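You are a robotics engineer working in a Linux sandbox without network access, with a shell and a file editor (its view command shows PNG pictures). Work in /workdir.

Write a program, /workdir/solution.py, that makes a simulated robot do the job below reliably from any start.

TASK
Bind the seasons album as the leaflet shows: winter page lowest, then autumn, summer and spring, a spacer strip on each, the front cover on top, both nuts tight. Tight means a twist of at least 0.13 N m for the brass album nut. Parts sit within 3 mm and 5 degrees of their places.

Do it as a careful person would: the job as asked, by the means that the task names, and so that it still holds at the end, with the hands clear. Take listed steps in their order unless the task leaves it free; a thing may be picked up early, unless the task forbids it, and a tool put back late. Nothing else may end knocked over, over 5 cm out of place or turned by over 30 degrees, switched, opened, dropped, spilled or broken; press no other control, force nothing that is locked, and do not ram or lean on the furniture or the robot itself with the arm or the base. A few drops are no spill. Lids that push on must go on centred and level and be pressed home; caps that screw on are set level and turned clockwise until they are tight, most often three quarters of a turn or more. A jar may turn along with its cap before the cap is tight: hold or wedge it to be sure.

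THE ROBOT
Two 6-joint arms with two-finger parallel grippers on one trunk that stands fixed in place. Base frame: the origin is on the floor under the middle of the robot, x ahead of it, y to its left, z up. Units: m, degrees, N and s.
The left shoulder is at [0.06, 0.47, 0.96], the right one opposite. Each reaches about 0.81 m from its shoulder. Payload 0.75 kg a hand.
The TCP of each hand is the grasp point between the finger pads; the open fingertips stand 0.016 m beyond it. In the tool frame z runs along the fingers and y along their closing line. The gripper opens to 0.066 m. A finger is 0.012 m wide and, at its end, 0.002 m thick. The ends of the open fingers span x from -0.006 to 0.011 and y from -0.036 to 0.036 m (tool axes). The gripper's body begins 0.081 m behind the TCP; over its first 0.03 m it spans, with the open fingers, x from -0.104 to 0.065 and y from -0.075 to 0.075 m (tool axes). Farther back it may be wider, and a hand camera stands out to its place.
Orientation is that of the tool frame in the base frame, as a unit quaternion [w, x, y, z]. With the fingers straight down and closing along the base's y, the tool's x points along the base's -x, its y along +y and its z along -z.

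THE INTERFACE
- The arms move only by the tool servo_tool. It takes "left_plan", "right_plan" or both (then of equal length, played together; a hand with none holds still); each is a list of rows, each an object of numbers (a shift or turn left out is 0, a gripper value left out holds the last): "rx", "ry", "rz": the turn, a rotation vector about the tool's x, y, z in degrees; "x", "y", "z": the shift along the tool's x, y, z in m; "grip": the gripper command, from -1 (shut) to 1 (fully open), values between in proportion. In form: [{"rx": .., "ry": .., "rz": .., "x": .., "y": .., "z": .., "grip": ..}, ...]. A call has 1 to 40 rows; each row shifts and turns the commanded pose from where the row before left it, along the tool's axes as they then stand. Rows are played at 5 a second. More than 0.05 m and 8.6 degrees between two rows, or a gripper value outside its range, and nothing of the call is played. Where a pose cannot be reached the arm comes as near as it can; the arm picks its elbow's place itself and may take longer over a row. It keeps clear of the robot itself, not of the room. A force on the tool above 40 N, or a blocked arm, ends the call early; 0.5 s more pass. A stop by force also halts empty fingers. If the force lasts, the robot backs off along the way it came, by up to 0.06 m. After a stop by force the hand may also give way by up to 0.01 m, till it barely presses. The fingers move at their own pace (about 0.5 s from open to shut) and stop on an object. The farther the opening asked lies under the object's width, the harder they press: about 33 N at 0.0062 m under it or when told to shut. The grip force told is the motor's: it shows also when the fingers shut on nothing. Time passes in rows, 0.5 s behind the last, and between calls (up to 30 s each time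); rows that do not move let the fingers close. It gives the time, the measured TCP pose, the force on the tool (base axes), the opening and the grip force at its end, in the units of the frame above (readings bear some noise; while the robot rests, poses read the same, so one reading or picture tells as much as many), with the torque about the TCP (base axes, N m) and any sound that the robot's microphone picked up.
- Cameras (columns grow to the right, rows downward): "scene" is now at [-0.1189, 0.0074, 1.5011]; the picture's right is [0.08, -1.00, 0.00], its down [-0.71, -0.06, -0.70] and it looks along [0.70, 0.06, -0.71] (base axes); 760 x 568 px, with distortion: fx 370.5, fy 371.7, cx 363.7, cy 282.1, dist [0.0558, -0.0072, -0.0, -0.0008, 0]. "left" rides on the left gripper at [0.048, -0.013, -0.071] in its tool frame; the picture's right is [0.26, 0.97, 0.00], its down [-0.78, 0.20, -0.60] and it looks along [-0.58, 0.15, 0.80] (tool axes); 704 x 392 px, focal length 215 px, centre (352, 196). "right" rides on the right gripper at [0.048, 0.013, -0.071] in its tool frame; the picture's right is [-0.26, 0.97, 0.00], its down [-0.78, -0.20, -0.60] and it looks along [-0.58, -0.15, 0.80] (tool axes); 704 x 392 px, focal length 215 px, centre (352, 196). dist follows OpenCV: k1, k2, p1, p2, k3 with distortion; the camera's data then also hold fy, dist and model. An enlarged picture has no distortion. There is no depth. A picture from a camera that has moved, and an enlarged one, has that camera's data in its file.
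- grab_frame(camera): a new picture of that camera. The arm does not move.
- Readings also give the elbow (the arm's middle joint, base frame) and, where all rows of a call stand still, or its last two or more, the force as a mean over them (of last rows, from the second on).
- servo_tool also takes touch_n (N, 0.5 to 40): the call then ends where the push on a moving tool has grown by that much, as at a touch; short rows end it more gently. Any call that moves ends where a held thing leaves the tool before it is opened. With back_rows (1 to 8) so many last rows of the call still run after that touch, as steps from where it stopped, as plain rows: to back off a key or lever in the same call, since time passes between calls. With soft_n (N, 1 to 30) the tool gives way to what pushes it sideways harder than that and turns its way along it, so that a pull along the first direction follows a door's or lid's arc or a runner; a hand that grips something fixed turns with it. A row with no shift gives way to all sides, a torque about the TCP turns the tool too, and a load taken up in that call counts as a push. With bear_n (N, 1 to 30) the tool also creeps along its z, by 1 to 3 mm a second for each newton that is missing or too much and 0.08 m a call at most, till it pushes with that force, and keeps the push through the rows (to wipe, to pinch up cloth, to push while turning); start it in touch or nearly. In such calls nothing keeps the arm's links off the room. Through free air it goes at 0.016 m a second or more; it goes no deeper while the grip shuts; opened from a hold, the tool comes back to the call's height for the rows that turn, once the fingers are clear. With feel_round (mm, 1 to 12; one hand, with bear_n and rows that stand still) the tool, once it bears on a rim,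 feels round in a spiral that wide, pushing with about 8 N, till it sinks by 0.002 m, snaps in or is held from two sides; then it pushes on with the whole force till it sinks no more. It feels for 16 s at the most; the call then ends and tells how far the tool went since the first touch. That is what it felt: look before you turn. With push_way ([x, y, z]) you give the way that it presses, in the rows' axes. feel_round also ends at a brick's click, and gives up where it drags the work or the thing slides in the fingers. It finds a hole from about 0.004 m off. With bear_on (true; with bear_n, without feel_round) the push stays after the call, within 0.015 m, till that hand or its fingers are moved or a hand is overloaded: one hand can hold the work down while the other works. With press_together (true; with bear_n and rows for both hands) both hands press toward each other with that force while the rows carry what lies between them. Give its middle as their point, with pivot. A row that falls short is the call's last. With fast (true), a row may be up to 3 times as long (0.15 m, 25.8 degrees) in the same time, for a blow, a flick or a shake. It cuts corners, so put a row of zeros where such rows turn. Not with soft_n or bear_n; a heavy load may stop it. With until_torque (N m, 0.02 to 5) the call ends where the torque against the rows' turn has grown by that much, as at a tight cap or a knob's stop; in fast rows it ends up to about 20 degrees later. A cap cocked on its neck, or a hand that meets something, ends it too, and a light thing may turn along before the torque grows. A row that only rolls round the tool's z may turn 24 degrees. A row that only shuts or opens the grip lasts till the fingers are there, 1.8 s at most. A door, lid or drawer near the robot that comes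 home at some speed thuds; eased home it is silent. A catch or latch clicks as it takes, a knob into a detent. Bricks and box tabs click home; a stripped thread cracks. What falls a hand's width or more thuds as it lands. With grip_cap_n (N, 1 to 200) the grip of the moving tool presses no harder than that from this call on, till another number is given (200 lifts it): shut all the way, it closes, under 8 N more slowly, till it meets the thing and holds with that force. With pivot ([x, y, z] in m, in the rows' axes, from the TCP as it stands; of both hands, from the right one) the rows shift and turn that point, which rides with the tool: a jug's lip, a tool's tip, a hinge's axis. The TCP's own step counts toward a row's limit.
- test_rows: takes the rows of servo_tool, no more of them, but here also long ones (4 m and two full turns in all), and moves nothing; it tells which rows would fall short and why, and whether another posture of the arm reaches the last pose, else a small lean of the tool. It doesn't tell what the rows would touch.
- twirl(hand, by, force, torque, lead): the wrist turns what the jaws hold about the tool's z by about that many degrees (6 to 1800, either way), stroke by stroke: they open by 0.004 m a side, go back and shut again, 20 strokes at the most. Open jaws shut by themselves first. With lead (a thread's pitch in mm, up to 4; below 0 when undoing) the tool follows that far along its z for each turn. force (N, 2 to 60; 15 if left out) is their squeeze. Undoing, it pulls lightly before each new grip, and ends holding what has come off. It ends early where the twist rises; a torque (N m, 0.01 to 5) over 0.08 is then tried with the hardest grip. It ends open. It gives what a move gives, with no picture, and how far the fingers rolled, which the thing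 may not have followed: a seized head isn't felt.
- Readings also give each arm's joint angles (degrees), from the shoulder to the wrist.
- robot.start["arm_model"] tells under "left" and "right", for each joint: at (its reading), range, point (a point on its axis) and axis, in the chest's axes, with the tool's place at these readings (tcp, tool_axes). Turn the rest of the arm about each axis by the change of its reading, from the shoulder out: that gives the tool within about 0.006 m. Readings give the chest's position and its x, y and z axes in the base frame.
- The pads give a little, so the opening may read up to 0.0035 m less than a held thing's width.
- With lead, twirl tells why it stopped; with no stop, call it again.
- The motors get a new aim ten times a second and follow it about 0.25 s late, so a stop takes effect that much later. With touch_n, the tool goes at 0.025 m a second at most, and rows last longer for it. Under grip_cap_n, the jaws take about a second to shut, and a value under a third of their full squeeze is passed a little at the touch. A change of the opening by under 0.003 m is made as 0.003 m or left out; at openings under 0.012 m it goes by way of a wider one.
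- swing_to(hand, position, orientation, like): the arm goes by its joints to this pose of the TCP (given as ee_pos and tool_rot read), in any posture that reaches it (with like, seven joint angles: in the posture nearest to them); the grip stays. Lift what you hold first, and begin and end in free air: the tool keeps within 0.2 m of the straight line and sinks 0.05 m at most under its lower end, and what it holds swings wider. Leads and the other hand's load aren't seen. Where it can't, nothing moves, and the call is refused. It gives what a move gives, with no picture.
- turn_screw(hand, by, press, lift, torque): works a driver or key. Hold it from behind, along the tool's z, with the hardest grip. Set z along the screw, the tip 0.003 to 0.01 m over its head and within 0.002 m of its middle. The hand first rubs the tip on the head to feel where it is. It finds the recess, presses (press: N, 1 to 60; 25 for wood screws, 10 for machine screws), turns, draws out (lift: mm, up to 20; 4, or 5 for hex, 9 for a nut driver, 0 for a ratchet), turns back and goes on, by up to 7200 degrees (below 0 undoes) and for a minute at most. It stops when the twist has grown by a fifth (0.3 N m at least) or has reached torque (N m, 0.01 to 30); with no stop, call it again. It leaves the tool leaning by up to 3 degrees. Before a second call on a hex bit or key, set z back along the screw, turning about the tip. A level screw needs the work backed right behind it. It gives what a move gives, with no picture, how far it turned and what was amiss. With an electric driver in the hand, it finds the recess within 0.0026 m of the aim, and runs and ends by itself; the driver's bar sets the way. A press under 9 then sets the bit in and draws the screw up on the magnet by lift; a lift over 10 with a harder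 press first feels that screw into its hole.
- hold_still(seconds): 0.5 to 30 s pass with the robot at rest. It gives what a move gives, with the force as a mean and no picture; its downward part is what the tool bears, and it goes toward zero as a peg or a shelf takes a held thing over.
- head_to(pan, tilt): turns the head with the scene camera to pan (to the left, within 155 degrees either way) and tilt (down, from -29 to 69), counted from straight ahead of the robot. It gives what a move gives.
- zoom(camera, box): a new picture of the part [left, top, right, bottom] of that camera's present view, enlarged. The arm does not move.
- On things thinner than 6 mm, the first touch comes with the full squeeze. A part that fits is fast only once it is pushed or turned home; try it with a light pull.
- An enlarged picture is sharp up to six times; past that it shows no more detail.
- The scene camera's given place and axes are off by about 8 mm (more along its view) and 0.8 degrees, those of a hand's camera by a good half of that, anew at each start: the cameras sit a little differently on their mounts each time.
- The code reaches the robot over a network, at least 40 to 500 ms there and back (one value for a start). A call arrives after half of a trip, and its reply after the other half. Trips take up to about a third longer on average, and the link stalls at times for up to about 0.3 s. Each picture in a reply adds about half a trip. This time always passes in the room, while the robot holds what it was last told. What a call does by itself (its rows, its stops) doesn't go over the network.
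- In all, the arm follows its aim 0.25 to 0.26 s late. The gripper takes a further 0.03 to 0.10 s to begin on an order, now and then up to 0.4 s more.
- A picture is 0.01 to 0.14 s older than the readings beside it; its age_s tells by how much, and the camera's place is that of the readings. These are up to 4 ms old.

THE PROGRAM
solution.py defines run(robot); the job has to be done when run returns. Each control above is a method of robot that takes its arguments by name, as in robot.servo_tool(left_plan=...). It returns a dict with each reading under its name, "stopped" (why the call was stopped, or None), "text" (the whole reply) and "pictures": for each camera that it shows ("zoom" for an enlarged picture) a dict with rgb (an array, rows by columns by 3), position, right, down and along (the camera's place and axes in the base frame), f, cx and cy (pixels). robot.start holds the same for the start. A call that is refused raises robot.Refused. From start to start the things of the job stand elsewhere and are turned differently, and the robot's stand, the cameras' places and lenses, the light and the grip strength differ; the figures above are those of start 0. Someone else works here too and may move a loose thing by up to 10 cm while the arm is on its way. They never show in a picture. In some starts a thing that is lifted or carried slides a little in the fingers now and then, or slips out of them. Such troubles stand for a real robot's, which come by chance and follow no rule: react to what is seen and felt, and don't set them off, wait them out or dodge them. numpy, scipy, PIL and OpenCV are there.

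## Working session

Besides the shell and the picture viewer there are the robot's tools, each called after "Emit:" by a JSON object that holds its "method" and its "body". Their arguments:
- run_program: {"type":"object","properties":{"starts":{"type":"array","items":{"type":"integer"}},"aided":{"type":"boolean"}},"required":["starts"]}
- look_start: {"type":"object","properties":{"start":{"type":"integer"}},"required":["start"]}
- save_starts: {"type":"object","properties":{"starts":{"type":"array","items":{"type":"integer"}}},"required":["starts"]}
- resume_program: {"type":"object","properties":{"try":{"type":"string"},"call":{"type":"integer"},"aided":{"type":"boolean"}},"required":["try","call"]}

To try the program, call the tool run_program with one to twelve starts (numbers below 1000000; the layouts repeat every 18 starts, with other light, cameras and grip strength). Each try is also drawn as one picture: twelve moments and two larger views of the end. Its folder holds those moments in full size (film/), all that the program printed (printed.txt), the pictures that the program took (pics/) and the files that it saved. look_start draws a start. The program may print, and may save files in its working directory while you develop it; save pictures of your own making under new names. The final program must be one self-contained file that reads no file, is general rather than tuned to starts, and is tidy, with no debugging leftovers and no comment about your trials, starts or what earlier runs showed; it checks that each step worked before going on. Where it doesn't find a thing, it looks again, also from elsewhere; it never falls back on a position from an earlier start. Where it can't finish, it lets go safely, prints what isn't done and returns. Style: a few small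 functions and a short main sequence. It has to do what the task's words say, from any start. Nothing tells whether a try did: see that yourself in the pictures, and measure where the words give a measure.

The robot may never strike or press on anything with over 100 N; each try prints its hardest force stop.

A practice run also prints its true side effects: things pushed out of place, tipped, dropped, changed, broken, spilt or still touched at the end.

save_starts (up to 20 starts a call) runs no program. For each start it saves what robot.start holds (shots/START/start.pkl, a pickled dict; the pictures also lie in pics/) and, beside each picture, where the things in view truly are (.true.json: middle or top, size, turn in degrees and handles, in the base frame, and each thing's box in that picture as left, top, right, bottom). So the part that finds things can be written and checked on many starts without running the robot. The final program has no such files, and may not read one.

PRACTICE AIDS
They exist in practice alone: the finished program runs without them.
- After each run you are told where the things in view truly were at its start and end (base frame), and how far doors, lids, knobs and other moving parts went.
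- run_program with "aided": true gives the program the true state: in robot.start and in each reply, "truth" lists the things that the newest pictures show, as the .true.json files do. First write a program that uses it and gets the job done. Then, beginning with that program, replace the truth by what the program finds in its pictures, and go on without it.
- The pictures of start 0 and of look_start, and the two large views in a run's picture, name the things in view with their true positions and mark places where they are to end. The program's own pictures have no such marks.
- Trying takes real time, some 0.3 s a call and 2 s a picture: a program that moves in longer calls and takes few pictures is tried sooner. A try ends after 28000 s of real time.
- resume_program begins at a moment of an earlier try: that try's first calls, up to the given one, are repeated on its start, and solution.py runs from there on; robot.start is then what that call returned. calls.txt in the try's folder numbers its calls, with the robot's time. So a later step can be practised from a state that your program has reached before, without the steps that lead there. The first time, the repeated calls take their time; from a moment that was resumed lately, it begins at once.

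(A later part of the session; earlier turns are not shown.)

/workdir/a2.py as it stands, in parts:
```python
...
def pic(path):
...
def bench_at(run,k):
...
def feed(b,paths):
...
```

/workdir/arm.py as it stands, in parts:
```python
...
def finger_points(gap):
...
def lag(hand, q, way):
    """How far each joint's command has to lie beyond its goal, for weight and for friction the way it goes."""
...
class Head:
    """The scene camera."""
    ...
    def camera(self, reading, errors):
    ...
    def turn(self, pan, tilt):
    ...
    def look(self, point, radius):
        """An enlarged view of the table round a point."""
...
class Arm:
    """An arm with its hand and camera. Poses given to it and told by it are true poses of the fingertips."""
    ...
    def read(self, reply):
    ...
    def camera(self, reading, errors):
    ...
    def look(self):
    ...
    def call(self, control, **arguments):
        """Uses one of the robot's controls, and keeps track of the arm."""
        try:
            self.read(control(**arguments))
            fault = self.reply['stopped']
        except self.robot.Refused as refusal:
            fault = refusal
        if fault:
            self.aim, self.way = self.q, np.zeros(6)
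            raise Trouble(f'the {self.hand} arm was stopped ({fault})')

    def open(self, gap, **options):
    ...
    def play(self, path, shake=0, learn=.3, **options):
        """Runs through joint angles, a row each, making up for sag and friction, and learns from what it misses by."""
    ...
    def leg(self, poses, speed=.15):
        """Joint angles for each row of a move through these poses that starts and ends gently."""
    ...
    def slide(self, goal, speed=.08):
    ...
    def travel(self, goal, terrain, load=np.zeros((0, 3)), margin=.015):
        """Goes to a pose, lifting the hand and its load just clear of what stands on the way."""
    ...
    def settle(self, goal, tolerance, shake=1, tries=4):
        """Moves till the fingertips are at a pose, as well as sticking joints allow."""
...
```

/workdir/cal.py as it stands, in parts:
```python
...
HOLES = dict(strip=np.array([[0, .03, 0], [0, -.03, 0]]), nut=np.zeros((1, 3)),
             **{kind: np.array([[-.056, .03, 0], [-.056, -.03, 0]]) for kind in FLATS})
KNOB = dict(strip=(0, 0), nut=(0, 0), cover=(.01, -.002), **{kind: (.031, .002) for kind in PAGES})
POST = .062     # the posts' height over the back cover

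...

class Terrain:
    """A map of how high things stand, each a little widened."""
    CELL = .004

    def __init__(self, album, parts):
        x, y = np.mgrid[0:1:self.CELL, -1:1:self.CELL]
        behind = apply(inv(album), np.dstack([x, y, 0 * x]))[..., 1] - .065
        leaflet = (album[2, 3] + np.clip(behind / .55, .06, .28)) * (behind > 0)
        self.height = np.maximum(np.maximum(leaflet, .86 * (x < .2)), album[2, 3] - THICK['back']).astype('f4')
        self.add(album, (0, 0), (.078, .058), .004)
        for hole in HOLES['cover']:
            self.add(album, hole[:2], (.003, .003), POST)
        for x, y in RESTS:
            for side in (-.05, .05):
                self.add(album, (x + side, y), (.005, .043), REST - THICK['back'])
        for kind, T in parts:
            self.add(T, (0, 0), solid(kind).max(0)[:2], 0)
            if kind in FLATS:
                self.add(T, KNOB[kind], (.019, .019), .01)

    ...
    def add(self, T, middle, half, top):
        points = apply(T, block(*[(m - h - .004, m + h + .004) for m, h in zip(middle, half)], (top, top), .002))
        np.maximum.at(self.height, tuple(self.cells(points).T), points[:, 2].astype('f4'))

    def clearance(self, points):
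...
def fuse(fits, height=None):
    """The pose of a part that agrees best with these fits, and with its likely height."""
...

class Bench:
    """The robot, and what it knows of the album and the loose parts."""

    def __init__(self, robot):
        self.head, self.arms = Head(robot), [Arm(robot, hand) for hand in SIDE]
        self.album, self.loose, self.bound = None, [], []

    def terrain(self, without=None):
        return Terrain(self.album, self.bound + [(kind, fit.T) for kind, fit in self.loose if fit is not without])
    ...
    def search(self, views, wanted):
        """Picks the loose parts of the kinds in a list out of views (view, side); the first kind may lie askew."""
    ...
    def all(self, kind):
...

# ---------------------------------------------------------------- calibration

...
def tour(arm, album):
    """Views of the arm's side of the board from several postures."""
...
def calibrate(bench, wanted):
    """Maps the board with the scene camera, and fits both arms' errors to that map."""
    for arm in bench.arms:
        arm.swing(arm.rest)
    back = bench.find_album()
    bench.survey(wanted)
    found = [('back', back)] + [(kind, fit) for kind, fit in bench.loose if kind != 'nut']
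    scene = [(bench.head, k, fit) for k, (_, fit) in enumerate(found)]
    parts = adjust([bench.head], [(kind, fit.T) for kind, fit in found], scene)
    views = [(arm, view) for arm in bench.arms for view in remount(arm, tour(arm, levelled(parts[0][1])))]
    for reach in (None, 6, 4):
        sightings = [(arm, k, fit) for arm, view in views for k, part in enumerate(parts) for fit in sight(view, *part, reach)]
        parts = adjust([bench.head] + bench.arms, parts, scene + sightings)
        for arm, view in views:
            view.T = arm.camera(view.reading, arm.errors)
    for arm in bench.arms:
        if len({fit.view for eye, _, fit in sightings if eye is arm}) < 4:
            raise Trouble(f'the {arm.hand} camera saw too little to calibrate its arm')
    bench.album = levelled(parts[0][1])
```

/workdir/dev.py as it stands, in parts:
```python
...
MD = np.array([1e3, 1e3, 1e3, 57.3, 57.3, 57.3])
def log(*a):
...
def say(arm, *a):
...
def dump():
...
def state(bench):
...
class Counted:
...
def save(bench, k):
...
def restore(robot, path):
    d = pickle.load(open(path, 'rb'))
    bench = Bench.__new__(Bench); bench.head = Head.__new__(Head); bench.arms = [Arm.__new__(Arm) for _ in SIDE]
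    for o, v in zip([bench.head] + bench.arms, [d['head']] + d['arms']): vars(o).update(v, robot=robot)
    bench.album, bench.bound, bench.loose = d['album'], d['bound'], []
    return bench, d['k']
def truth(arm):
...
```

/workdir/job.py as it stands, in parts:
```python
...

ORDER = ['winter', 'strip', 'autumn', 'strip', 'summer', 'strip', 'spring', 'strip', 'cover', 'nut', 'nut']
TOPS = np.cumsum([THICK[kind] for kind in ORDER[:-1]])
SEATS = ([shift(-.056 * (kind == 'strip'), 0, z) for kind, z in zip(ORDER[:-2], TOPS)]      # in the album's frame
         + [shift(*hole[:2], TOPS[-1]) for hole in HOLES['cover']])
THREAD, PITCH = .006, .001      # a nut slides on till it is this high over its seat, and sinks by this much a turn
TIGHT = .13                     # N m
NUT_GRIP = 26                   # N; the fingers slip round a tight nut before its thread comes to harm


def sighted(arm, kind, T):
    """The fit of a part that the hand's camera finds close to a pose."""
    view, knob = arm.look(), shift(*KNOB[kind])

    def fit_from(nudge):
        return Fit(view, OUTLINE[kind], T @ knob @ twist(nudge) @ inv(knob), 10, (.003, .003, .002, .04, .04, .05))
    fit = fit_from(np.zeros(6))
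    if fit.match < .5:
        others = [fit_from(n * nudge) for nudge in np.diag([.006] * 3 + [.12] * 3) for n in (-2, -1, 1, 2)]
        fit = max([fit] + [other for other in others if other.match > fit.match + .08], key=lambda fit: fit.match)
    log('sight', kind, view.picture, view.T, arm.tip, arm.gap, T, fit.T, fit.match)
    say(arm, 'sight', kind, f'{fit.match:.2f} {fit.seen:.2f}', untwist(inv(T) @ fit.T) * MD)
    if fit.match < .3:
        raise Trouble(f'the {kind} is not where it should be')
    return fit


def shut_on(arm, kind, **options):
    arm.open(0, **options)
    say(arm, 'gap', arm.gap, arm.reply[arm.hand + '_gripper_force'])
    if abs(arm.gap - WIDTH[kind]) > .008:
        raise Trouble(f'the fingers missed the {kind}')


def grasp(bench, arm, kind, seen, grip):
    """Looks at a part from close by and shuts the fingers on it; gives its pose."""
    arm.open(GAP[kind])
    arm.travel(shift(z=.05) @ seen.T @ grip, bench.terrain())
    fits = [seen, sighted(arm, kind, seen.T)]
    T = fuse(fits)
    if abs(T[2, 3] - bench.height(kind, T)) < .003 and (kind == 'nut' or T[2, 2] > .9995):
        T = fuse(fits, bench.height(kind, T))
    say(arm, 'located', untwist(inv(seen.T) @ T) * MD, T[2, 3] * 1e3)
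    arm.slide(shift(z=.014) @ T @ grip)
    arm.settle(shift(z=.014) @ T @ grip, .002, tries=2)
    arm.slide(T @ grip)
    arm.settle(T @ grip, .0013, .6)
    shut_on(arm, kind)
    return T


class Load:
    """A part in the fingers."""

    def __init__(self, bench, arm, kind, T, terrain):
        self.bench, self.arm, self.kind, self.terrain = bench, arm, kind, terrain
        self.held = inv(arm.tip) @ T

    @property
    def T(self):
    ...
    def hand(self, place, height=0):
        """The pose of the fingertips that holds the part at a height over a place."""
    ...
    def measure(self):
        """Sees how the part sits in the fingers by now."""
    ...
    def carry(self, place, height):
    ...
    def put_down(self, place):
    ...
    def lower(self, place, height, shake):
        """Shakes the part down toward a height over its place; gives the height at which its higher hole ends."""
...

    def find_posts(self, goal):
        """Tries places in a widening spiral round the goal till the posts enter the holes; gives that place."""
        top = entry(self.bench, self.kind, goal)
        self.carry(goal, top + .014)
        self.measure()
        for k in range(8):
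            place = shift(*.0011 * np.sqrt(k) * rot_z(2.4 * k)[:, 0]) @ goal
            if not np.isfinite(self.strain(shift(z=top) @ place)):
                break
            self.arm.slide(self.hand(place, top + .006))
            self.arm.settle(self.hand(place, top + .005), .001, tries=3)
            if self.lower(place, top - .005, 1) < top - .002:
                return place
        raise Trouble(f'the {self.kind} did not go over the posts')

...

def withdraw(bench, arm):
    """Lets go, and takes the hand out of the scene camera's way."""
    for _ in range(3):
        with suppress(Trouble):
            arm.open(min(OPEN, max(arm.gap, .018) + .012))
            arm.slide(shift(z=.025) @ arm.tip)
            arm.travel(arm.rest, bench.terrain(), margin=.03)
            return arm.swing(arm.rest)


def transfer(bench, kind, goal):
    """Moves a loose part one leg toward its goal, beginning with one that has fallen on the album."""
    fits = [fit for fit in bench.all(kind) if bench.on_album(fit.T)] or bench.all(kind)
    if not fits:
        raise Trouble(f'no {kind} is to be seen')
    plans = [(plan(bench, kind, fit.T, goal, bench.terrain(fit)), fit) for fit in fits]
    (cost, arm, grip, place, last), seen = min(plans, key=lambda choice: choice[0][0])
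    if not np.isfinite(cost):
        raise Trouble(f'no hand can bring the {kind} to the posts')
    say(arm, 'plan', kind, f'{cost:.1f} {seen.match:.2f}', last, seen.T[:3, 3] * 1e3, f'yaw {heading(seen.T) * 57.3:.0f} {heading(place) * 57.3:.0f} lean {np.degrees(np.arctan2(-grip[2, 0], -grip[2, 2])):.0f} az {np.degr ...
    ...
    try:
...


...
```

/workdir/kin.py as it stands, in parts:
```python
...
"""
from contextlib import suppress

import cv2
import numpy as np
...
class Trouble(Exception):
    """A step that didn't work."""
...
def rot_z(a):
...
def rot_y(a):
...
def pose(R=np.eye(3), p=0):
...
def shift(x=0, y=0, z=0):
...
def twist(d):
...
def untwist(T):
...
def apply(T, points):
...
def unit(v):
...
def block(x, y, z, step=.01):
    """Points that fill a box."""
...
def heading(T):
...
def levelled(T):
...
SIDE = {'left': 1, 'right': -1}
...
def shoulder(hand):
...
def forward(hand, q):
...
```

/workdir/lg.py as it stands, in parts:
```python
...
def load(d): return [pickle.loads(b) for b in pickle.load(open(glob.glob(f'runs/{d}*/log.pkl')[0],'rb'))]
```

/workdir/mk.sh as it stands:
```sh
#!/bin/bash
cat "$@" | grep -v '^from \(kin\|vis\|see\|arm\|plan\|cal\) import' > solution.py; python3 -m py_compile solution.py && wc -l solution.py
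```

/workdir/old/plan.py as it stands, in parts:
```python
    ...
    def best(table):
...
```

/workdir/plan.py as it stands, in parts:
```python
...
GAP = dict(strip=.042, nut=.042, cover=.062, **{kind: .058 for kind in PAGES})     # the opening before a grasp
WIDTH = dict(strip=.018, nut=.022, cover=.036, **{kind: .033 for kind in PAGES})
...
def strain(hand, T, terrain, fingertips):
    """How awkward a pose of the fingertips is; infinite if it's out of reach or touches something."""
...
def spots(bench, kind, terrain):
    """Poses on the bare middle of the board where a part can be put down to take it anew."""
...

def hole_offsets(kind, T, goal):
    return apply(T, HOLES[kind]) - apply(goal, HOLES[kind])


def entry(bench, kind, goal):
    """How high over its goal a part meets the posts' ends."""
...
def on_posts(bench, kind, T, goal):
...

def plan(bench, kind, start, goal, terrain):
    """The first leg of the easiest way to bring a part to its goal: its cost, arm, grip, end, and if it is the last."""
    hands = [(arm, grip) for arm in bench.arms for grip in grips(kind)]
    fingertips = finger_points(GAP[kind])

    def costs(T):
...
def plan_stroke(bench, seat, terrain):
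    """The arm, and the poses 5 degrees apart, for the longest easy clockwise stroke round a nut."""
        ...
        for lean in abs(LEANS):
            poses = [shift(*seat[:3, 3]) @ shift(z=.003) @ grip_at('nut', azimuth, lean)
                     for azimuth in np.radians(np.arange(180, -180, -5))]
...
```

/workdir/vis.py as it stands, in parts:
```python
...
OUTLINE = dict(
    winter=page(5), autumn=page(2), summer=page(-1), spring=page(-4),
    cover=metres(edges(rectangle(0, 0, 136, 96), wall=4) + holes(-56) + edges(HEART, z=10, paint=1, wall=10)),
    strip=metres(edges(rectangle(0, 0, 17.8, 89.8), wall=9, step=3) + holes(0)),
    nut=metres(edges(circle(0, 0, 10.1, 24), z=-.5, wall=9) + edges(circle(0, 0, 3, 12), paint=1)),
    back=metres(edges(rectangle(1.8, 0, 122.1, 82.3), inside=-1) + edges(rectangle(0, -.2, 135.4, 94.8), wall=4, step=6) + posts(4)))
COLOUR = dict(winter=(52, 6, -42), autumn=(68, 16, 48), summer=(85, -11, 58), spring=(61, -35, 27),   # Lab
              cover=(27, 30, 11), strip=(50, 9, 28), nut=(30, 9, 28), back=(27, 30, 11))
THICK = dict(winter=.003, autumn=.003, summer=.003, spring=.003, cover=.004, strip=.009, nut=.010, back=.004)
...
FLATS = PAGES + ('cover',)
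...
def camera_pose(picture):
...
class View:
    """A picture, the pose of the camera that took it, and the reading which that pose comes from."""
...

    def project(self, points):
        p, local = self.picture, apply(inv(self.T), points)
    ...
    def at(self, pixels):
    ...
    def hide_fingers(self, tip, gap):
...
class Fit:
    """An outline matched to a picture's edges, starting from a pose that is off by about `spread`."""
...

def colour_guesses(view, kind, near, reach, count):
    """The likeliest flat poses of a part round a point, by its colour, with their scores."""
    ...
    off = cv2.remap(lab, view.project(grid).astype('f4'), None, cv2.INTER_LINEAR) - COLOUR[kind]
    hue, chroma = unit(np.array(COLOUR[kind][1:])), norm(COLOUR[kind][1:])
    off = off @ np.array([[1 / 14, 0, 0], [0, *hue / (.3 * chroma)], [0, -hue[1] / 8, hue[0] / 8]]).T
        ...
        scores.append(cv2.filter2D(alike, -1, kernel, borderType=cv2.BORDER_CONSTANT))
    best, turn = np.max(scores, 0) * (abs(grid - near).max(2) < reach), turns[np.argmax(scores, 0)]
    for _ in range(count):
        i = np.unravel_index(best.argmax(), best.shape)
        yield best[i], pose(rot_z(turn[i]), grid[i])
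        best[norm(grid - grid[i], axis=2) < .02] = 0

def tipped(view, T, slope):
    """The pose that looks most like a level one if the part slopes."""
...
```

```bash
cd /workdir && cat > s4.py <<'E'
import re,glob,sys,numpy as np
for d in sorted(glob.glob(f'runs/{sys.argv[1]}_*')):
    tot=None;out=[]
    for l in open(d+'/say.txt'):
        if 'plan stroke' in l: out.append('\n  '+l.split('plan stroke')[1].strip()+':');tot=None;continue
        m=re.search(r'stroke (\d+) ([\d.]+) turned (-?\d+) (\S+) \[(.*?)\] .*\], (-?[\d.]+), (\d+)\)\](.*)',l)
        if not m: continue
        a,y=float(m[3]),float(m[6])
        if tot is None: tot=a;step=a
        else:
            step=(prev-y+90)%360-90;tot+=step
        prev=y
        out.append(f'{a:.0f}>{step:.0f}' if tot<1950 else f'[{a:.0f}>{step:.0f} ={tot:.0f} {m[4]}{" STOP"+m[2] if "stopped" in m[8] else ""}]')
    print(d,' '.join(out))
E
python3 s4.py 024; grep -h " gap " runs/024_start4/say.txt | tail -8
```

```text
runs/024_start0 
  80 lean 41: 80>80 81>80 81>83 80>79 80>80 80>83 80>80 80>77 80>82 80>80 80>78 80>82 80>80 80>77 80>85 80>80 80>75 80>84 80>81 80>75 80>82 80>81 80>78 80>86 [79>80 =2008 0.10] [40>33 =2041 -0.06] [30>21 =2062 0.05] [30>28 =2090 0.06] [29>29 =2119 0.03] [30>29 =2148 0.23] [17>13 =2161 -0.08 STOP0.14]
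runs/024_start10 
  120 lean 20: 120>120 120>120 120>119 120>120 120>120 120>121 120>120 120>120 120>120 120>120 120>120 120>121 120>120 120>120 120>120 120>120 [120>120 =2041 0.08] [30>30 =2071 0.15] [29>29 =2100 0.08] [30>30 =2130 0.09] [25>23 =2153 -0.07 STOP0.14]
runs/024_start4 
  60 lean 41: 60>60 60>60 60>60 60>60 60>60 60>60 60>60 61>60 60>61 61>59 61>60 60>59 60>61 60>60 61>60 60>60 60>60 60>60 60>60 60>60 60>60 60>59 60>61 60>60 60>60 60>60 60>60 60>60 60>60 60>59 60>60 60>60 [60>60 =1979 -0.00] [50>50 =2029 0.00] [30>30 =2059 0.12] [30>30 =2089 0.01] [30>30 =2119 -0.01] [30>29 =2148 0.13] [30>13 =2161 0.16] [30>6 =2167 -0.01] [30>0 =2167 0.02] [30>0 =2167 0.07] [11>0 =2167 -0.14 STOP0.1]
runs/024_start7 
  170 lean 10: 169>169 170>171 170>167 170>171 170>171 170>168 170>170 170>170 170>165 169>172 169>168 [170>169 =2031 0.13] [29>32 =2063 0.09] [30>31 =2094 0.08] [30>34 =2128 0.12] [29>28 =2156 0.04 STOP0.14]
 444s #263 l gap 0.0209 23.5
 451s #268 l gap 0.0209 23.0
 460s #273 l gap 0.0209 23.5
 468s #278 l gap 0.0204 24.2
 476s #283 l gap 0.0209 24.0
 484s #288 l gap 0.0209 23.3
 490s #293 l gap 0.0206 25.8
 496s #298 l gap 0.0 11.2
```

```bash
cd /workdir && cat > s5.py <<'E'
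import pickle,sys,numpy as np
from job import *
np.set_printoptions(precision=1,suppress=True,linewidth=200)
for run in ('023_start10','023_start7','023_start4','023_start0','024_start7','024_start0'):
    L=[pickle.loads(x) for x in pickle.load(open(f'runs/{run}/log.pkl','rb'))]
    P=[x for x in L if x[0]=='play']
    E=np.array([(forward(x[1],x[4])-forward(x[1],x[2][-1]))[:3,3]*1e3 for x in P])
    print(run,[(i,E[i]) for i in np.where(abs(E[:,2])>7.5)[0]][-8:],len(P))
    x=P[-1];print('  lag',(forward(x[1],x[2][-1]+lag(x[1],x[2][-1],0))-forward(x[1],x[2][-1]))[:3,3]*1e3)
E
python3 s5.py
```

```text
023_start10 [(np.int64(39), array([ 0.3,  3.2, 13.3])), (np.int64(341), array([ 3.9, -3.1, 11.1])), (np.int64(347), array([ 3. , -2.1, 10.1])), (np.int64(354), array([ 1.7, -1.8,  9.6]))] 356
  lag [1.3 0.1 4.7]
023_start7 [(np.int64(44), array([ 0.8, -0.5, 10.7])), (np.int64(146), array([ 2.6, -1.4, 12.6])), (np.int64(198), array([ 1.8, -1.2, 12.6])), (np.int64(206), array([ 1.7, -0.9, 13. ])), (np.int64(218), array([ 2.1, -0.5, 12.1])), (np.int64(263), array([ 0.8, -0.5,  8.2])), (np.int64(366), array([ 3.9, -4.1, 13.4])), (np.int64(392), array([ 2. , -2.8, 10.3]))] 394
  lag [1.3 0.1 4.9]
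023_start4 [(np.int64(67), array([ 2.3,  0.3, 10.3])), (np.int64(315), array([ 1.6, -1.1, 13.4])), (np.int64(327), array([ 1.8,  1.6, 14.9]))] 338
  lag [ 1.3 -0.2  4.7]
023_start0 [(np.int64(171), array([ 2.9, -1.9, 12.2])), (np.int64(363), array([ 2.3, -0.7, 19.2]))] 471
  lag [1.3 0.1 4.8]
024_start7 [(np.int64(64), array([ 4.1, -4.1, 11.2]))] 65
  lag [ 4.1 -3.5 16.4]
024_start0 [(np.int64(98), array([ 5.9, -3.6, 19.9]))] 99
  lag [ 4.5 -3.5 21.8]
```

```bash
cd /workdir && python3 - <<'E'
import re
def sub(f, a, b):
    s=open(f).read(); assert s.count(a)==1,(f,a[:50],s.count(a)); open(f,'w').write(s.replace(a,b))
def between(f, a, b, new):
    s=open(f).read(); i=s.index(a); j=s.index(b,i) if b else len(s); open(f,'w').write(s[:i]+new+s[j:])

sub('kin.py','from contextlib import suppress\n','from contextlib import suppress\nfrom functools import cached_property\n')
# ---- arm
sub('arm.py','''            self.aim, self.way = self.q, np.zeros(6)
''','''            self.aim, self.way = self.q + lag(self.hand, self.q, 0) + self.extra, np.zeros(6)
''')
# ---- vis
sub('vis.py','''    def project(self, points):''','''    @cached_property
    def balanced(self):
        """The picture's colours without its cast."""
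        white = np.percentile(self.rgb.reshape(-1, 3), 95, 0).astype('f4')
        return cv2.cvtColor(np.clip(self.rgb / white * .86, 0, 1), cv2.COLOR_RGB2Lab)

    def project(self, points):''')
between('vis.py','def colour_guesses',"    hue, chroma =",'''def colour_guesses(view, kind, plane, reach, count):
    """The likeliest poses of a part round a plane's origin, by its colour, with their scores."""
    cell = .002
    steps = np.arange(-reach - .08, reach + .08, cell)
    grid = np.dstack([*np.meshgrid(steps, steps, indexing='ij'), np.zeros((len(steps),) * 2)])
    off = cv2.remap(view.balanced, view.project(apply(plane, grid)).astype('f4'), None, cv2.INTER_LINEAR) - COLOUR[kind]
''')
sub('vis.py','(abs(grid - near).max(2) < reach)','(abs(grid).max(2) < reach)')
sub('vis.py','yield best[i], pose(rot_z(turn[i]), grid[i])','yield best[i], plane @ pose(rot_z(turn[i]), grid[i])')
between('vis.py','def tipped',None,'''def either_way(view, kind, T):
    """The fit of a part that lies at about this pose, or turned end for end."""
    return max((Fit(view, OUTLINE[kind], T @ pose(rot_z(a)), 8, (.01, .01, .01, .08, .08, .1)) for a in (0, np.pi)),
               key=lambda fit: fit.match)


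def detect(view, kind, near, reach, count=1):
    """Fits of the parts of a kind that lie level round a point, the best first."""
    found = []
    for score, T in colour_guesses(view, kind, pose(p=near), reach, count + 2):
        if score > .2 and all(norm((T - f.T)[:2, 3]) > .02 for _, f in found):
            fit = either_way(view, kind, T)
            if score * fit.match > (.12 if kind == 'back' else .21):
                found.append((score * fit.match, fit))
    return [fit for _, fit in sorted(found, key=lambda f: -f[0])[:count]]


def detect_askew(view, kind, near):
    """The best fit of a part that lies at any slope close to a point."""
    slopes = [rot_z(2.4 * k) @ rot_y(.125 * np.sqrt(k)) for k in range(60)]
    planes = [pose(R, near) for R in slopes if R[:, 2] @ unit(view.T[:3, 3] - near) > .25]
    guesses = sorted((guess for plane in planes for guess in colour_guesses(view, kind, plane, .03, 1)), key=lambda g: -g[0])
    fit = max((either_way(view, kind, T) for _, T in guesses[:20]), key=lambda fit: fit.match)
    return Fit(view, OUTLINE[kind], fit.T, 5)
''')
E
grep -n "bound" *.py | grep -E "^(cal|plan|job|dev)" | cut -c1-170
```

```text
cal.py:66:        self.album, self.loose, self.bound = None, [], []
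cal.py:69:        return Terrain(self.album, self.bound + [(kind, fit.T) for kind, fit in self.loose if fit is not without])
cal.py:82:        stack = max([T[2, 3] for k, T in self.bound if k in FLATS], default=self.album[2, 3])
cal.py:113:        self.loose, taken = [], self.bound + [('cover', self.album)]
dev.py:13:    return dict(album=bench.album, head=bench.head.errors, bound=bench.bound, arms=[(a.errors, a.mount, a.extra, a.aim, a.way) for a in bench.arms])
dev.py:26:    d = dict(k=k, album=bench.album, bound=bench.bound, head={a: b for a, b in vars(bench.head).items() if a != 'robot'},
dev.py:33:    bench.album, bench.bound, bench.loose = d['album'], d['bound'], []
job.py:238:            bench.bound.append((kind, bench.album @ seat))
job.py:241:        print(f"Not finished, as {trouble}. Still to do: {', '.join(ORDER[len(bench.bound):])}.")
```

```bash
cd /workdir && cat > ed.py <<'E'
def sub(f, a, b):
    s=open(f).read(); assert s.count(a)==1,(f,a[:50],s.count(a)); open(f,'w').write(s.replace(a,b))
def between(f, a, b, new):
    s=open(f).read(); i=s.index(a); j=s.index(b,i) if b else len(s); open(f,'w').write(s[:i]+new+s[j:])
E
python3 - <<'E'
from ed import *
between('cal.py','POST = .062','class Terrain','''POST, TIP_LENGTH = .062, .012       # the posts' height over the back cover, and that of their thinner, threaded ends


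def solid(kind, step=.01):
    """Points that fill a part."""
    x, y = abs(OUTLINE[kind][:, :2]).max(0)
    return block((-x, x), (-y, y), (-THICK[kind], 0), step)


''')
sub('cal.py','''    """A map of how high things stand, each a little widened."""''','''    """A map of how high things stand, each widened by a margin."""''')
sub('cal.py','''    def __init__(self, album, parts):
        x, y =''','''    def __init__(self, album, parts, margin=.004):
        self.margin = margin
        x, y =''')
sub('cal.py','(m - h - .004, m + h + .004)','(m - h - self.margin, m + h + self.margin)')
between('cal.py','class Bench:','# ---------------------------------------------------------------- calibration','''def recoloured(kind, view, T, earlier, was):
    """Whether a part's face at a pose shows other colours than it did in an earlier view at the pose it had then."""
    face = (solid(kind) * [.7, .7, 0])[None]
    return np.median(norm(view.at(view.project(apply(T, face))) - earlier.at(earlier.project(apply(was, face))), axis=2)) > 7


class Bench:
    """The robot, and what it knows of the album and the loose parts."""

    def __init__(self, robot):
        self.head, self.arms = Head(robot), [Arm(robot, hand) for hand in SIDE]
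        self.album, self.loose, self.bound = None, [], []   # the back cover's pose, (kind, fit), (kind, seat)
        self.now, self.before = None, None      # the newest view of the album, and the one after the last step

    @property
    def stack(self):
        return [(kind, self.album @ seat) for kind, seat in self.bound]

    def terrain(self, without=None):
        return Terrain(self.album, self.stack + [(kind, fit.T) for kind, fit in self.loose if fit is not without])

    def all(self, kind):
        return [fit for k, fit in self.loose if k == kind]

    def find_album(self):
        for turn in (None, (0, 47), (15, 47), (-15, 47), (0, 35)):
            if turn:
                self.head.turn(*turn)
            near = np.array([.48, .05, .753])
            for fit in detect(self.head.look(near, .3), 'back', near, .3):
                self.now = self.before = self.head.look(fit.T[:3, 3] + [.01, 0, .02], .11)
                fit = Fit(self.now, OUTLINE['back'], fit.T, 14)
                if fit.match > .4:
                    self.album = levelled(fit.T)
                    return fit
        raise Trouble('the back cover is not to be seen')

    def look_at_album(self):
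        """Takes a new view of the album, and follows it if it has been pushed."""
        self.now = self.head.look(apply(self.album, np.array([0, 0, .03])), .1)
        kind, seat = [part for part in [('back', pose())] + self.bound if part[0] in FLATS + ('back',)][-1]
        was = self.album @ seat
        fit = max((Fit(self.now, OUTLINE[kind], shift(*nudge) @ was, 10, (.003, .003, .0002, .003, .003, .03))
                   for nudge in block((-.008, .008), (-.008, .008), (0, 0))), key=lambda fit: fit.match)
        say(self.arms[0], 'follow', kind, f'{fit.match:.2f}', hole_offsets('cover', fit.T, was)[:, :2].ravel() * 1e3, recoloured(kind, self.now, fit.T, self.before, was))
        if (norm(hole_offsets('cover', fit.T, was), axis=1).max() > .003 and fit.match > .45
                and not recoloured(kind, self.now, fit.T, self.before, was)):
            self.album = levelled(fit.T) @ inv(seat)

    def off_posts(self, kind, T):
        """How far a part's holes are from the stretch of the posts that is still bare."""
        holes = apply(inv(self.album) @ T, HOLES[kind] - [0, 0, THICK[kind]])
        lowest = max([0] + [seat[2, 3] for k, seat in self.bound if k != 'nut'])
        holes[:, 2] -= np.clip(holes[:, 2], lowest, POST)
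        return norm(holes[:, None] - HOLES['cover'], axis=2).min(1).max()

    def rest(self, kind, fit, support):
        """Moves a fit along the camera's line of sight till the part hangs on the posts, or else rests on something."""
        ray, points = unit((fit.T - fit.view.T)[:3, 3]), solid(kind, .005)
        poses = [shift(*ray * s) @ fit.T for s in np.arange(.06, -.12, -.001)]
        fit.T = min(poses, key=lambda T: self.off_posts(kind, T))
        if self.off_posts(kind, fit.T) > .003:
            T = next((T for T in poses if support.clearance(apply(T, points)) > 0), poses[-1])
            fit.T = shift(*ray * min(-support.clearance(apply(T, points)) / ray[2], .001)) @ T

    def choose(self, found, wanted):
        """Keeps the best of these finds (score, kind, fit) as the loose parts."""
        self.loose = []
        for _, kind, fit in sorted(found, key=lambda f: (f[1] == wanted[0], -f[0])):
            others = [(k, f.T) for k, f in self.loose if k in FLATS and kind == wanted[0]]
            self.rest(kind, fit, Terrain(self.album, self.stack + others, 0))
            eye, (x, y) = fit.view.T[:3, 3], (inv(self.album) @ fit.T)[:2, 3]
            twin = any(norm(np.cross(f.T[:3, 3] - eye, unit(fit.T[:3, 3] - eye))) < .015 for f in self.all(kind))
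            of_album = abs(x) < .085 and y > -.065 and not recoloured(kind, self.now, fit.T, self.before, fit.T)
            if not twin and not of_album and y < .075 and len(self.all(kind)) < wanted.count(kind):
                self.loose.append((kind, fit))

    def search(self, views, wanted):
        """Picks the loose parts of the kinds in a list out of views (view, side); the first kind may lie askew."""
        found, kind = [], wanted[0]
        views = [(view, apply(self.album, np.array([side, -.06, .005]))) for view, side in views]
        for view, near in views:
            for k in dict.fromkeys(wanted):
                for fit in detect(view, k, near, .25, wanted.count(k) + 1):
                    fit.T = fuse([fit], fit.T[2, 3])
                    found.append((fit.match * fit.seen, k, fit))
        self.choose(found, wanted)
        if kind != 'nut' and sum(fit.match > .65 for fit in self.all(kind)) < wanted.count(kind):
            for view, near in views:
                guesses = colour_guesses(view, kind, pose(p=near), .25, wanted.count(kind) + 2)
                fits = [detect_askew(view, kind, T[:3, 3]) for score, T in guesses if score > .15]
                found += [(fit.match * fit.seen - .05, kind, fit) for fit in fits if fit.match > .4]
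            self.choose(found, wanted)

    def survey(self, wanted):
        """Finds the loose parts with the scene camera, and with the hands' if the first kind doesn't show."""
        views = [(self.head.look(apply(self.album, np.array([side, -.06, 0])), .3), side) for side in (-.23, .23)]
        self.search(views, wanted)
        if not self.all(wanted[0]):
            views += [(view, -.2 * SIDE[arm.hand]) for arm in self.arms for view in tour(arm, self.album)]
            self.search(views, wanted)


''')
sub('cal.py','class Terrain:','''def hole_offsets(kind, T, goal):
    return apply(T, HOLES[kind]) - apply(goal, HOLES[kind])


class Terrain:''')
sub('plan.py','''def hole_offsets(kind, T, goal):
    return apply(T, HOLES[kind]) - apply(goal, HOLES[kind])


''','')
sub('cal.py','''    bench.album = levelled(parts[0][1])
''','''    bench.album = levelled(parts[0][1])
    bench.before.T = bench.head.camera(bench.before.reading, bench.head.errors)
''')
s=open('cal.py').read();open('cal.py','w').write(s.rstrip('\n')+'\n\n\n')
E
sed -i '1i from dev0 import *' cal.py; cat > dev0.py <<'E'
def say(*a): pass
def log(*a): pass
E
sed -i 's/\\|cal\\)/\\|cal\\|dev0\\)/' mk.sh; cat mk.sh; grep -n "before.T\|View(picture, self.camera" *.py | head
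```

```text
#!/bin/bash
cat "$@" | grep -v '^from \(kin\|vis\|see\|arm\|plan\|cal\|dev0\) import' > solution.py; python3 -m py_compile solution.py && wc -l solution.py
arm.py:51:        return View(picture, self.camera(camera_pose(picture), self.errors), camera_pose(picture))
arm.py:86:        view = View(picture, self.camera(self.q, self.errors), self.q)
cal.py:261:    bench.before.T = bench.head.camera(bench.before.reading, bench.head.errors)
solution.py:454:        return View(picture, self.camera(camera_pose(picture), self.errors), camera_pose(picture))
solution.py:489:        view = View(picture, self.camera(self.q, self.errors), self.q)
```

```bash
cd /workdir && python3 - <<'E'
from ed import *
sub('cal.py','return np.median(norm(view.at','return np.nanmedian(norm(view.at')
between('job.py','ORDER = [','def shut_on','''ORDER = ['winter', 'strip', 'autumn', 'strip', 'summer', 'strip', 'spring', 'strip', 'cover', 'nut', 'nut']
TOPS = np.cumsum([THICK[kind] for kind in ORDER[:-1]])
SEATS = ([shift(-.056 * (kind == 'strip'), 0, z) for kind, z in zip(ORDER[:-2], TOPS)]      # in the album's frame
         + [shift(*hole[:2], TOPS[-1]) for hole in HOLES['cover']])
THREAD_TURNS, PITCH = 6, .001       # a nut slides on till it has so many turns to go
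NUT_GRIP = 26       # N; the fingers slip round a tight nut before its thread comes to harm
SNUG, FIRM = .1, .2     # N m; the twist that tells of a nut's seat, and the one that it is then driven to


def sighted(arm, kind, T):
    """The fit of a part that the hand's camera finds close to a pose."""
    view, knob = arm.look(), shift(*KNOB[kind])

    def fit_from(start, nudge):
        return Fit(view, OUTLINE[kind], start @ knob @ twist(nudge) @ inv(knob), 10, (.003, .003, .002, .04, .04, .05))
    fit = fit_from(T, np.zeros(6))
    for again in range(2):
        if fit.match < .5:
            others = [fit_from(fit.T if again else T, n * nudge)
                      for nudge in np.diag([.006] * 3 + [.12] * 3) for n in (-2, -1, 1, 2)]
            fit = max([fit] + [other for other in others if other.match > fit.match + .08], key=lambda fit: fit.match)
    log('sight', kind, view.picture, view.T, arm.tip, arm.gap, T, fit.T, fit.match)
    say(arm, 'sight', kind, f'{fit.match:.2f} {fit.seen:.2f}', untwist(inv(T) @ fit.T) * MD)
    if fit.match < .35:
        raise Trouble(f'the {kind} is not where it should be')
    return fit


''')
between('job.py','def grasp(','class Load','''def grasp(bench, arm, kind, seen, grip, gap):
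    """Looks at a part from close by and shuts the fingers on it; gives its pose."""
    arm.open(gap)
    arm.travel(seen.T @ shift(z=.05) @ grip, bench.terrain())
    fits = [seen, sighted(arm, kind, seen.T)]
    T = fuse(fits)
    if abs((T - seen.T)[2, 3]) < .003 and (kind == 'nut' or min(T[2, 2], seen.T[2, 2]) > .9995):
        T = fuse(fits, seen.T[2, 3])
    say(arm, 'located', untwist(inv(seen.T) @ T) * MD, T[2, 3] * 1e3)
    arm.slide(T @ shift(z=.014) @ grip)
    arm.settle(T @ shift(z=.014) @ grip, .002, tries=2)
    arm.slide(T @ grip)
    arm.settle(T @ grip, .0013, .6)
    shut_on(arm, kind)
    return T


''')
between('job.py','    def find_posts','def withdraw','''    def spiral(self, place, count):
        """Places ever farther round one. They lie toward the shoulder, because pressing drives the hand outward."""
        inward = unit((shoulder(self.arm.hand) - place[:3, 3]) * [1, 1, 0])
        return [shift(*.0006 * inward + .001 * np.sqrt(k) * rot_z(2.4 * (k - 1)) @ inward) @ place for k in range(count)]

    def find_posts(self, goal):
        """Tries places round the goal till the posts' ends enter the holes; gives the place where the part then is."""
        top = entry(self.bench, self.kind, goal)
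        self.carry(goal, top + .014)
        self.measure()
        for place in self.spiral(goal, 9):
            if not np.isfinite(self.strain(shift(z=top) @ place)):
                break
            self.arm.slide(self.hand(place, top + .006))
            self.arm.settle(self.hand(place, top + .005), .001, tries=3)
            if self.lower(place, top - .005, 1) < top - .002:
                return shift(*hole_offsets(self.kind, self.T, goal).mean(0)[:2] / 2) @ goal
        raise Trouble(f'the {self.kind} did not go over the posts')

    def thread(self, goal):
        """Lowers the part along the posts in short stages, levelling it anew after each and easing it where it catches."""
        places = self.spiral(goal if on_posts(self.bench, self.kind, self.T, goal) else self.find_posts(goal), 7)
        height, catches = hole_offsets(self.kind, self.T, goal)[:, 2].max(), 0
        enough = min(.003, entry(self.bench, self.kind, goal) - TIP_LENGTH - .001)
        for _ in range(0 if self.kind == 'nut' else 25):
            if height < enough or catches == len(places):
                break
            if catches:
                self.arm.settle(self.hand(places[catches], height + .002), .0008, tries=2)
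            start, target = height, max(height - (.008 if self.kind in FLATS or catches else .012), -.003)
            height = self.lower(places[catches], target, .8 if catches else .55)
            catches = catches + 1 if start - height < (start - target) / 4 else 0


''')
between('job.py','def transfer',None,'''def easiest(bench, kind, goal):
    """The easiest first leg of a loose part toward its goal; one that lies on top of something goes first."""
    board = bench.album[2, 3] - THICK['back']
    fits = [fit for fit in bench.all(kind) if fit.T[2, 3] > board + THICK[kind] + .002] or bench.all(kind)
    for gap in GAP[kind], WIDTH[kind] + .009:
        plans = [(*plan(bench, kind, fit.T, goal, bench.terrain(fit), gap), fit, gap) for fit in fits]
        if any(np.isfinite(choice[0]) for choice in plans):
            return min(plans, key=lambda choice: choice[0])[1:]
    raise Trouble(f'no hand can bring the {kind} to the posts' if fits else f'no {kind} is to be seen')


def transfer(bench, kind, goal):
    """Moves a loose part one leg toward its goal; if that fails, it is put down again."""
    arm, grip, place, last, seen, gap = easiest(bench, kind, goal)
    say(arm, 'plan', kind, f'{gap:.3f} {seen.match:.2f}', last, seen.T[:3, 3] * 1e3, f'tilt {np.degrees(np.arccos(min(1, seen.T[2, 2]))):.0f} yaw {heading(seen.T) * 57.3:.0f} {heading(place) * 57.3:.0f} lean {np.degrees(np.arctan2(-grip[2, 0], -grip[2, 2])):.0f} az {np.degrees(np.arctan2(-grip[0, 1], grip[1, 1])):.0f}')
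    load = None
    try:
        load = Load(bench, arm, kind, grasp(bench, arm, kind, seen, grip, gap), bench.terrain(seen))
        (load.thread if last else load.put_down)(place)
    except Trouble:
        if load and not on_posts(bench, kind, load.T, place):
            with suppress(Trouble):
                shut_on(arm, kind)
                load.put_down(min(spots(bench, kind, load.terrain) or [seen.T], key=load.strain))
        raise
    finally:
        withdraw(bench, arm)


def seated(bench, kind, seat):
    """Whether a part has come to lie at its seat since the last step."""
    bench.look_at_album()
    goal = bench.album @ seat
    fit = Fit(bench.now, OUTLINE[kind], goal, 10, (.003, .003, .0002, .003, .003, .03))
    say(bench.arms[0], 'seated', kind, f'{fit.match:.2f}', recoloured(kind, bench.now, goal, bench.before, goal), untwist(inv(goal) @ fit.T) * MD)
    return (fit.match > .3 and norm(hole_offsets(kind, fit.T, goal), axis=1).max() < .003
            and recoloured(kind, bench.now, goal, bench.before, goal))


def put_on(bench, wanted, seat):
    """Brings the first of the wanted parts to its seat, trying anew as things go wrong."""
    kind = wanted[0]
    for _ in range(12):
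        bench.survey(wanted)
        try:
            transfer(bench, kind, bench.album @ seat)
        except Trouble as trouble:
            print(f'Once more, as {trouble}.')
            say(bench.arms[0], 'TROUBLE', trouble)
        if seated(bench, kind, seat):
            return
    raise Trouble(f'the {kind} could not be put on')


class Spanner:
    """A hand that turns a nut stroke by stroke, and counts the turns."""

    def __init__(self, bench, seat):
        self.bench, self.seat, self.turns = bench, seat, 0
        self.arm, self.poses = None, []

    def approach(self):
        self.arm, self.poses = plan_stroke(self.bench, self.bench.album @ self.seat, self.bench.terrain())
        say(self.arm, 'plan stroke', 5 * len(self.poses) - 5, f'lean {np.degrees(np.arccos(-self.poses[0][2, 2])):.0f}')
        self.arm.open(GAP['nut'])
        self.arm.travel(shift(z=.03) @ self.poses[0], self.bench.terrain())
        self.arm.settle(shift(z=.02) @ self.poses[0], .0015, tries=3)
        self.arm.slide(self.poses[0])

    def stroke(self, degrees, limit):
        """Turns the nut by so much at most and goes back open; tells whether the twist reached the limit."""
        arm, start = self.arm, self.arm.tip
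        shut_on(arm, 'nut', grip_cap_n=NUT_GRIP)
        try:
            arm.play(arm.leg(self.poses[:int(degrees / 5) + 1]), learn=0, until_torque=limit)
        except Trouble as trouble:
            if 'torque' not in str(trouble):
                raise
        reached, turned = bool(arm.reply['stopped']), -np.degrees(heading(arm.tip @ inv(start)))
        self.turns += turned / 360
        n = min(len(self.poses), max(2, round(turned / 5) + 1))
        say(arm, 'stroke', f'{degrees:.0f} {limit} turned {turned:.0f} {self.turns:.2f}', (arm.tip - self.poses[n - 1])[:3, 3] * 1e3, truth(arm)[-1:], 'stopped' if reached else '')
        arm.open(GAP['nut'] - .006)
        arm.play(arm.leg(self.poses[:n][::-1]))
        say(arm, 'back', (arm.tip - self.poses[0])[:3, 3] * 1e3)
        return reached

    def drive(self):
        """Runs the nut down and drives it home, in short strokes at the last lest the fingers roll off it."""
        while self.turns < THREAD_TURNS + 1.5:
            if self.stroke(max(30, 360 * (THREAD_TURNS - .2 - self.turns)), SNUG):
                self.stroke(30, FIRM)
                self.stroke(30, FIRM)
                if self.stroke(30, SNUG) and self.turns > THREAD_TURNS + .1:
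                    return True
        return False


def tighten(bench, seat):
    spanner = Spanner(bench, seat)
    for _ in range(4):
        tight = False
        try:
            spanner.approach()
            tight = spanner.drive()
        except Trouble as trouble:
            print(f'Once more, as {trouble}.')
            say(bench.arms[0], 'TROUBLE', trouble)
        if spanner.arm:
            withdraw(bench, spanner.arm)
        if seated(bench, 'nut', seat) and tight:
            return
        spanner.turns = min(spanner.turns, THREAD_TURNS + .5)
    raise Trouble('the nut could not be made tight')


def run(robot):
    robot = Counted(robot)
    bench = Bench(robot)
    try:
        calibrate(bench, ORDER)
        log('state', state(bench))
        for k, (kind, seat) in enumerate(zip(ORDER, SEATS)):
            save(bench, k)
            put_on(bench, ORDER[k:], shift(z=THREAD_TURNS * PITCH * (kind == 'nut')) @ seat)
            if kind == 'nut':
                tighten(bench, seat)
            bench.bound.append((kind, seat))
            bench.before = bench.now
        save(bench, 11)
        print('The album is bound.')
    except Trouble as trouble:
        print(f"Not finished, as {trouble}. Still to do: {', '.join(ORDER[len(bench.bound):])}.")
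    finally:
        dump()
''')
sub('plan.py','def plan(bench, kind, start, goal, terrain):','def plan(bench, kind, start, goal, terrain, gap):')
sub('plan.py','''    fingertips = finger_points(GAP[kind])
''','''    fingertips = finger_points(gap)
''')
sub('plan.py','''            poses = [shift(*seat[:3, 3]) @ shift(z=.003) @''','''            poses = [shift(*seat[:3, 3]) @ shift(z=.0035) @''')
sub('dev.py','''d = dict(k=k, album=bench.album, bound=bench.bound,''','''d = dict(k=k, album=bench.album, bound=bench.bound, before=(bench.before.picture, bench.before.T),''')
sub('dev.py','''    return bench, d['k']''','''    if 'before' in d: bench.now = bench.before = View(*d['before'])
    return bench, d['k']''')
E
cat > a5.py <<'E'
from a2 import *
import time
def view(b,path):
    p=pic(path); return View(p,b.head.camera(camera_pose(p),b.head.errors),camera_pose(p))
def case(run,k,before,now,zs,old=True):
    b=bench_at(run,k);P=f'runs/{run}/pics/%03d_zoom.png'
    if old: b.bound=list(zip(ORDER[:k],SEATS))
    if before: b.before=view(b,P%before)
    b.now=view(b,P%now); feed(b,[P%n for n in zs]);t0=time.time()
    views=[(b.head.look(0,0),s) for s in (-.23,.23)];b.search(views,ORDER[k:])
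    print(run,k,now,f'{time.time()-t0:.1f}s',[k for k,f in b.loose if k!=ORDER[k if 0 else len(b.bound)]])
    for f in b.all(ORDER[k]): print('   ',ORDER[k],f.T[:3,3]*1e3,f'yaw {heading(f.T)*57.3:.0f} n',f.T[:3,2],f'{f.match:.2f}')
    return b
if __name__=='__main__':
    case('023_start5',5,289,342,(343,344))
    case('023_start5',5,289,368,(369,370))
    case('023_start5',5,289,391,(392,393))
    case('023_start5',5,289,410,(411,412))
    case('023_start4',8,662,684,(685,686))
    case('023_start4',8,662,687,(688,689))
E
cat lg.py | head -5; OMP_NUM_THREADS=1 python3 a5.py
```

```text
import pickle,sys,glob
from job import *
from dbg import draw,MD
def load(d): return [pickle.loads(b) for b in pickle.load(open(glob.glob(f'runs/{d}*/log.pkl')[0],'rb'))]
023_start5 5 342 1.7s ['cover', 'spring', 'nut', 'nut']
    strip [502.55 -37.03 756.76] yaw 90 n [-0. -0.  1.] 0.81
    strip [501.1  208.95 812.75] yaw 90 n [-0. -0.  1.] 0.76
023_start5 5 368 1.6s ['cover', 'spring', 'nut', 'nut']
    strip [502.62 -37.06 756.77] yaw 90 n [-0. -0.  1.] 0.81
    strip [366.91 103.38 756.76] yaw -119 n [0. 0. 1.] 0.73
023_start5 5 391 26.3s ['cover', 'spring', 'nut', 'nut']
    strip [359.78  91.32 766.78] yaw -60 n [-0.2  -0.1   0.97] 0.77
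    strip [473.19 350.83 777.97] yaw 137 n [0.02 0.87 0.49] 0.59
023_start5 5 410 1.6s ['cover', 'spring', 'nut', 'nut']
    strip [389.08 122.68 756.76] yaw 54 n [-0.  0.  1.] 0.71
    strip [351.31  71.42 767.8 ] yaw 65 n [0. 0. 1.] 0.70
023_start4 8 684 18.2s ['nut', 'nut']
    cover [490.62 -11.14 783.12] yaw -81 n [-0.69 -0.12  0.71] 0.84
023_start4 8 687 18.2s ['nut', 'nut']
    cover [490.45 -11.13 783.3 ] yaw -81 n [-0.69 -0.12  0.71] 0.83
```

```bash
cd /workdir && python3 - <<'E'
from ed import *
sub('cal.py','solid(kind, .005)','solid(kind, .003)')
sub('cal.py','self.stack + others, 0))','self.stack + others, -.003))')
sub('job.py','''            return min(plans, key=lambda choice: choice[0])[1:]''','''            return min(plans, key=lambda choice: choice[0] + 50 * max(0, .7 - choice[-2].match))[1:]''')
E
cat > a6.py <<'E'
from a5 import *
case('023_start5',5,289,410,(411,412))
b=case('023_start4',8,662,684,(685,686));f=b.all('cover')[0]
L=[x for x in load('023_start4') if x[0]=='sight' and x[1]=='cover']
class A:
    def look(s):
        v=View(x[2],x[3]);v.hide_fingers(x[4],x[5]);return v
    tip=gap=0
import job;job.say=lambda arm,*a:print(*a);job.log=lambda *a:0
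for x in L[1:3]:
    g=sighted(A(),'cover',f.T);print(untwist(inv(f.T)@fuse([f,g]))*MD)
arm,grip,place,last,seen,gap=easiest(b,'cover',b.album@SEATS[8]);print(arm.hand,last,np.degrees(np.arctan2(-grip[2, 0], -grip[2, 2])),(seen.T@grip)[:3,2])
E
OMP_NUM_THREADS=1 python3 a6.py
```

```text
023_start5 5 410 1.6s ['cover', 'spring', 'nut', 'nut']
    strip [389.08 122.68 756.76] yaw 54 n [-0.  0.  1.] 0.71
    strip [351.31  71.42 767.81] yaw 65 n [0. 0. 1.] 0.70
023_start4 8 684 17.7s ['nut', 'nut']
    cover [491.16 -11.16 782.51] yaw -81 n [-0.69 -0.12  0.71] 0.84Traceback (most recent call last):
  File "/workdir/a6.py", line 11, in <module>
    g=sighted(A(),'cover',f.T);print(untwist(inv(f.T)@fuse([f,g]))*MD)
  File "/workdir/job.py", line 26, in sighted
    say(arm, 'sight', kind, f'{fit.match:.2f} {fit.seen:.2f}', untwist(inv(T) @ fit.T) * MD)
                                                                                         ^^
NameError: name 'MD' is not defined
```

```bash
cd /workdir && python3 - <<'E'
from ed import *
sub('cal.py','self.stack + others, -.003))','self.stack + others, -.005))')
sub('cal.py','''        points = apply(T, block(*[(m - h - self.margin, m + h + self.margin) for m, h in zip(middle, half)], (top, top), .002))
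''','''        half = np.maximum(np.add(half, self.margin), 0)
        points = apply(T, block(*zip(middle - half, middle + half), (top, top), .002))
''')
E
sed -i 's/^import job;/import job;job.MD=MD;/' a6.py; OMP_NUM_THREADS=1 python3 a6.py
```

```text
023_start5 5 410 1.6s ['cover', 'spring', 'nut', 'nut']
    strip [389.08 122.68 756.76] yaw 54 n [-0.  0.  1.] 0.71
    strip [358.97  72.5  756.76] yaw 65 n [0. 0. 1.] 0.70
023_start4 8 684 17.7s ['nut', 'nut']
    cover [491.16 -11.16 782.51] yaw -81 n [-0.69 -0.12  0.71] 0.84
sight cover 0.60 0.63 [-0.63  0.36 -2.42 -1.01 -0.54  0.21]
[ 0.09 -0.01 -1.98 -0.54 -0.1   0.05]
sight cover 0.66 0.62 [-0.2   0.23 -2.35 -0.78 -0.25  0.07]
[ 0.09  0.03 -2.17 -0.58 -0.08  0.04]
left False 20.00000000000001 [ 0.53 -0.17 -0.83]
```

```bash
cd /workdir && cat > drop.py <<'E'


_carry, _rng, _dropped = Load.carry, None, set()
def carry(self, place, height):
    global _rng
    arm, k = self.arm, len(self.bench.bound)
    if _rng is None: _rng = np.random.default_rng(int(abs(arm.robot.start['pictures']['scene']['position'][0]) * 1e6))
    if not arm.robot.start.get('truth') or k in _dropped or _rng.random() < .35:
        return _carry(self, place, height)
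    _dropped.add(k)
    play = arm.play
    def cut(path, *a, **kw):
        n = max(3, int(len(path) * _rng.uniform(.3, 1)))
        play(path[:n], *a, **kw)
        T = self.T
        arm.open(arm.gap + .008)
        arm.call(arm.robot.hold_still, seconds=1)
        t = arm.robot.zoom(camera='scene', box=[150, 100, 610, 420]).get('truth')
        t = t['things'] if isinstance(t, dict) else t
        name = {'strip': 'strip', 'cover': 'front', 'nut': 'nut'}.get(self.kind, self.kind)
        t = sorted((x for x in t if name in x['name']), key=lambda x: norm(np.array(x['centre']) - T[:3, 3]))[:1]
        say(arm, 'DROP', self.kind, n, len(path), (inv(self.bench.album) @ T)[:3, 3] * 1e3, [(x['centre'], x.get('yaw'), x.get('tilt')) for x in t])
        raise Trouble('of a test drop')
    arm.play = cut
    try: _carry(self, place, height)
    finally: del arm.play
Load.carry = carry
E
./mk.sh kin.py dev.py vis.py arm.py cal.py plan.py job.py drop.py
```

```text
1261 solution.py
```

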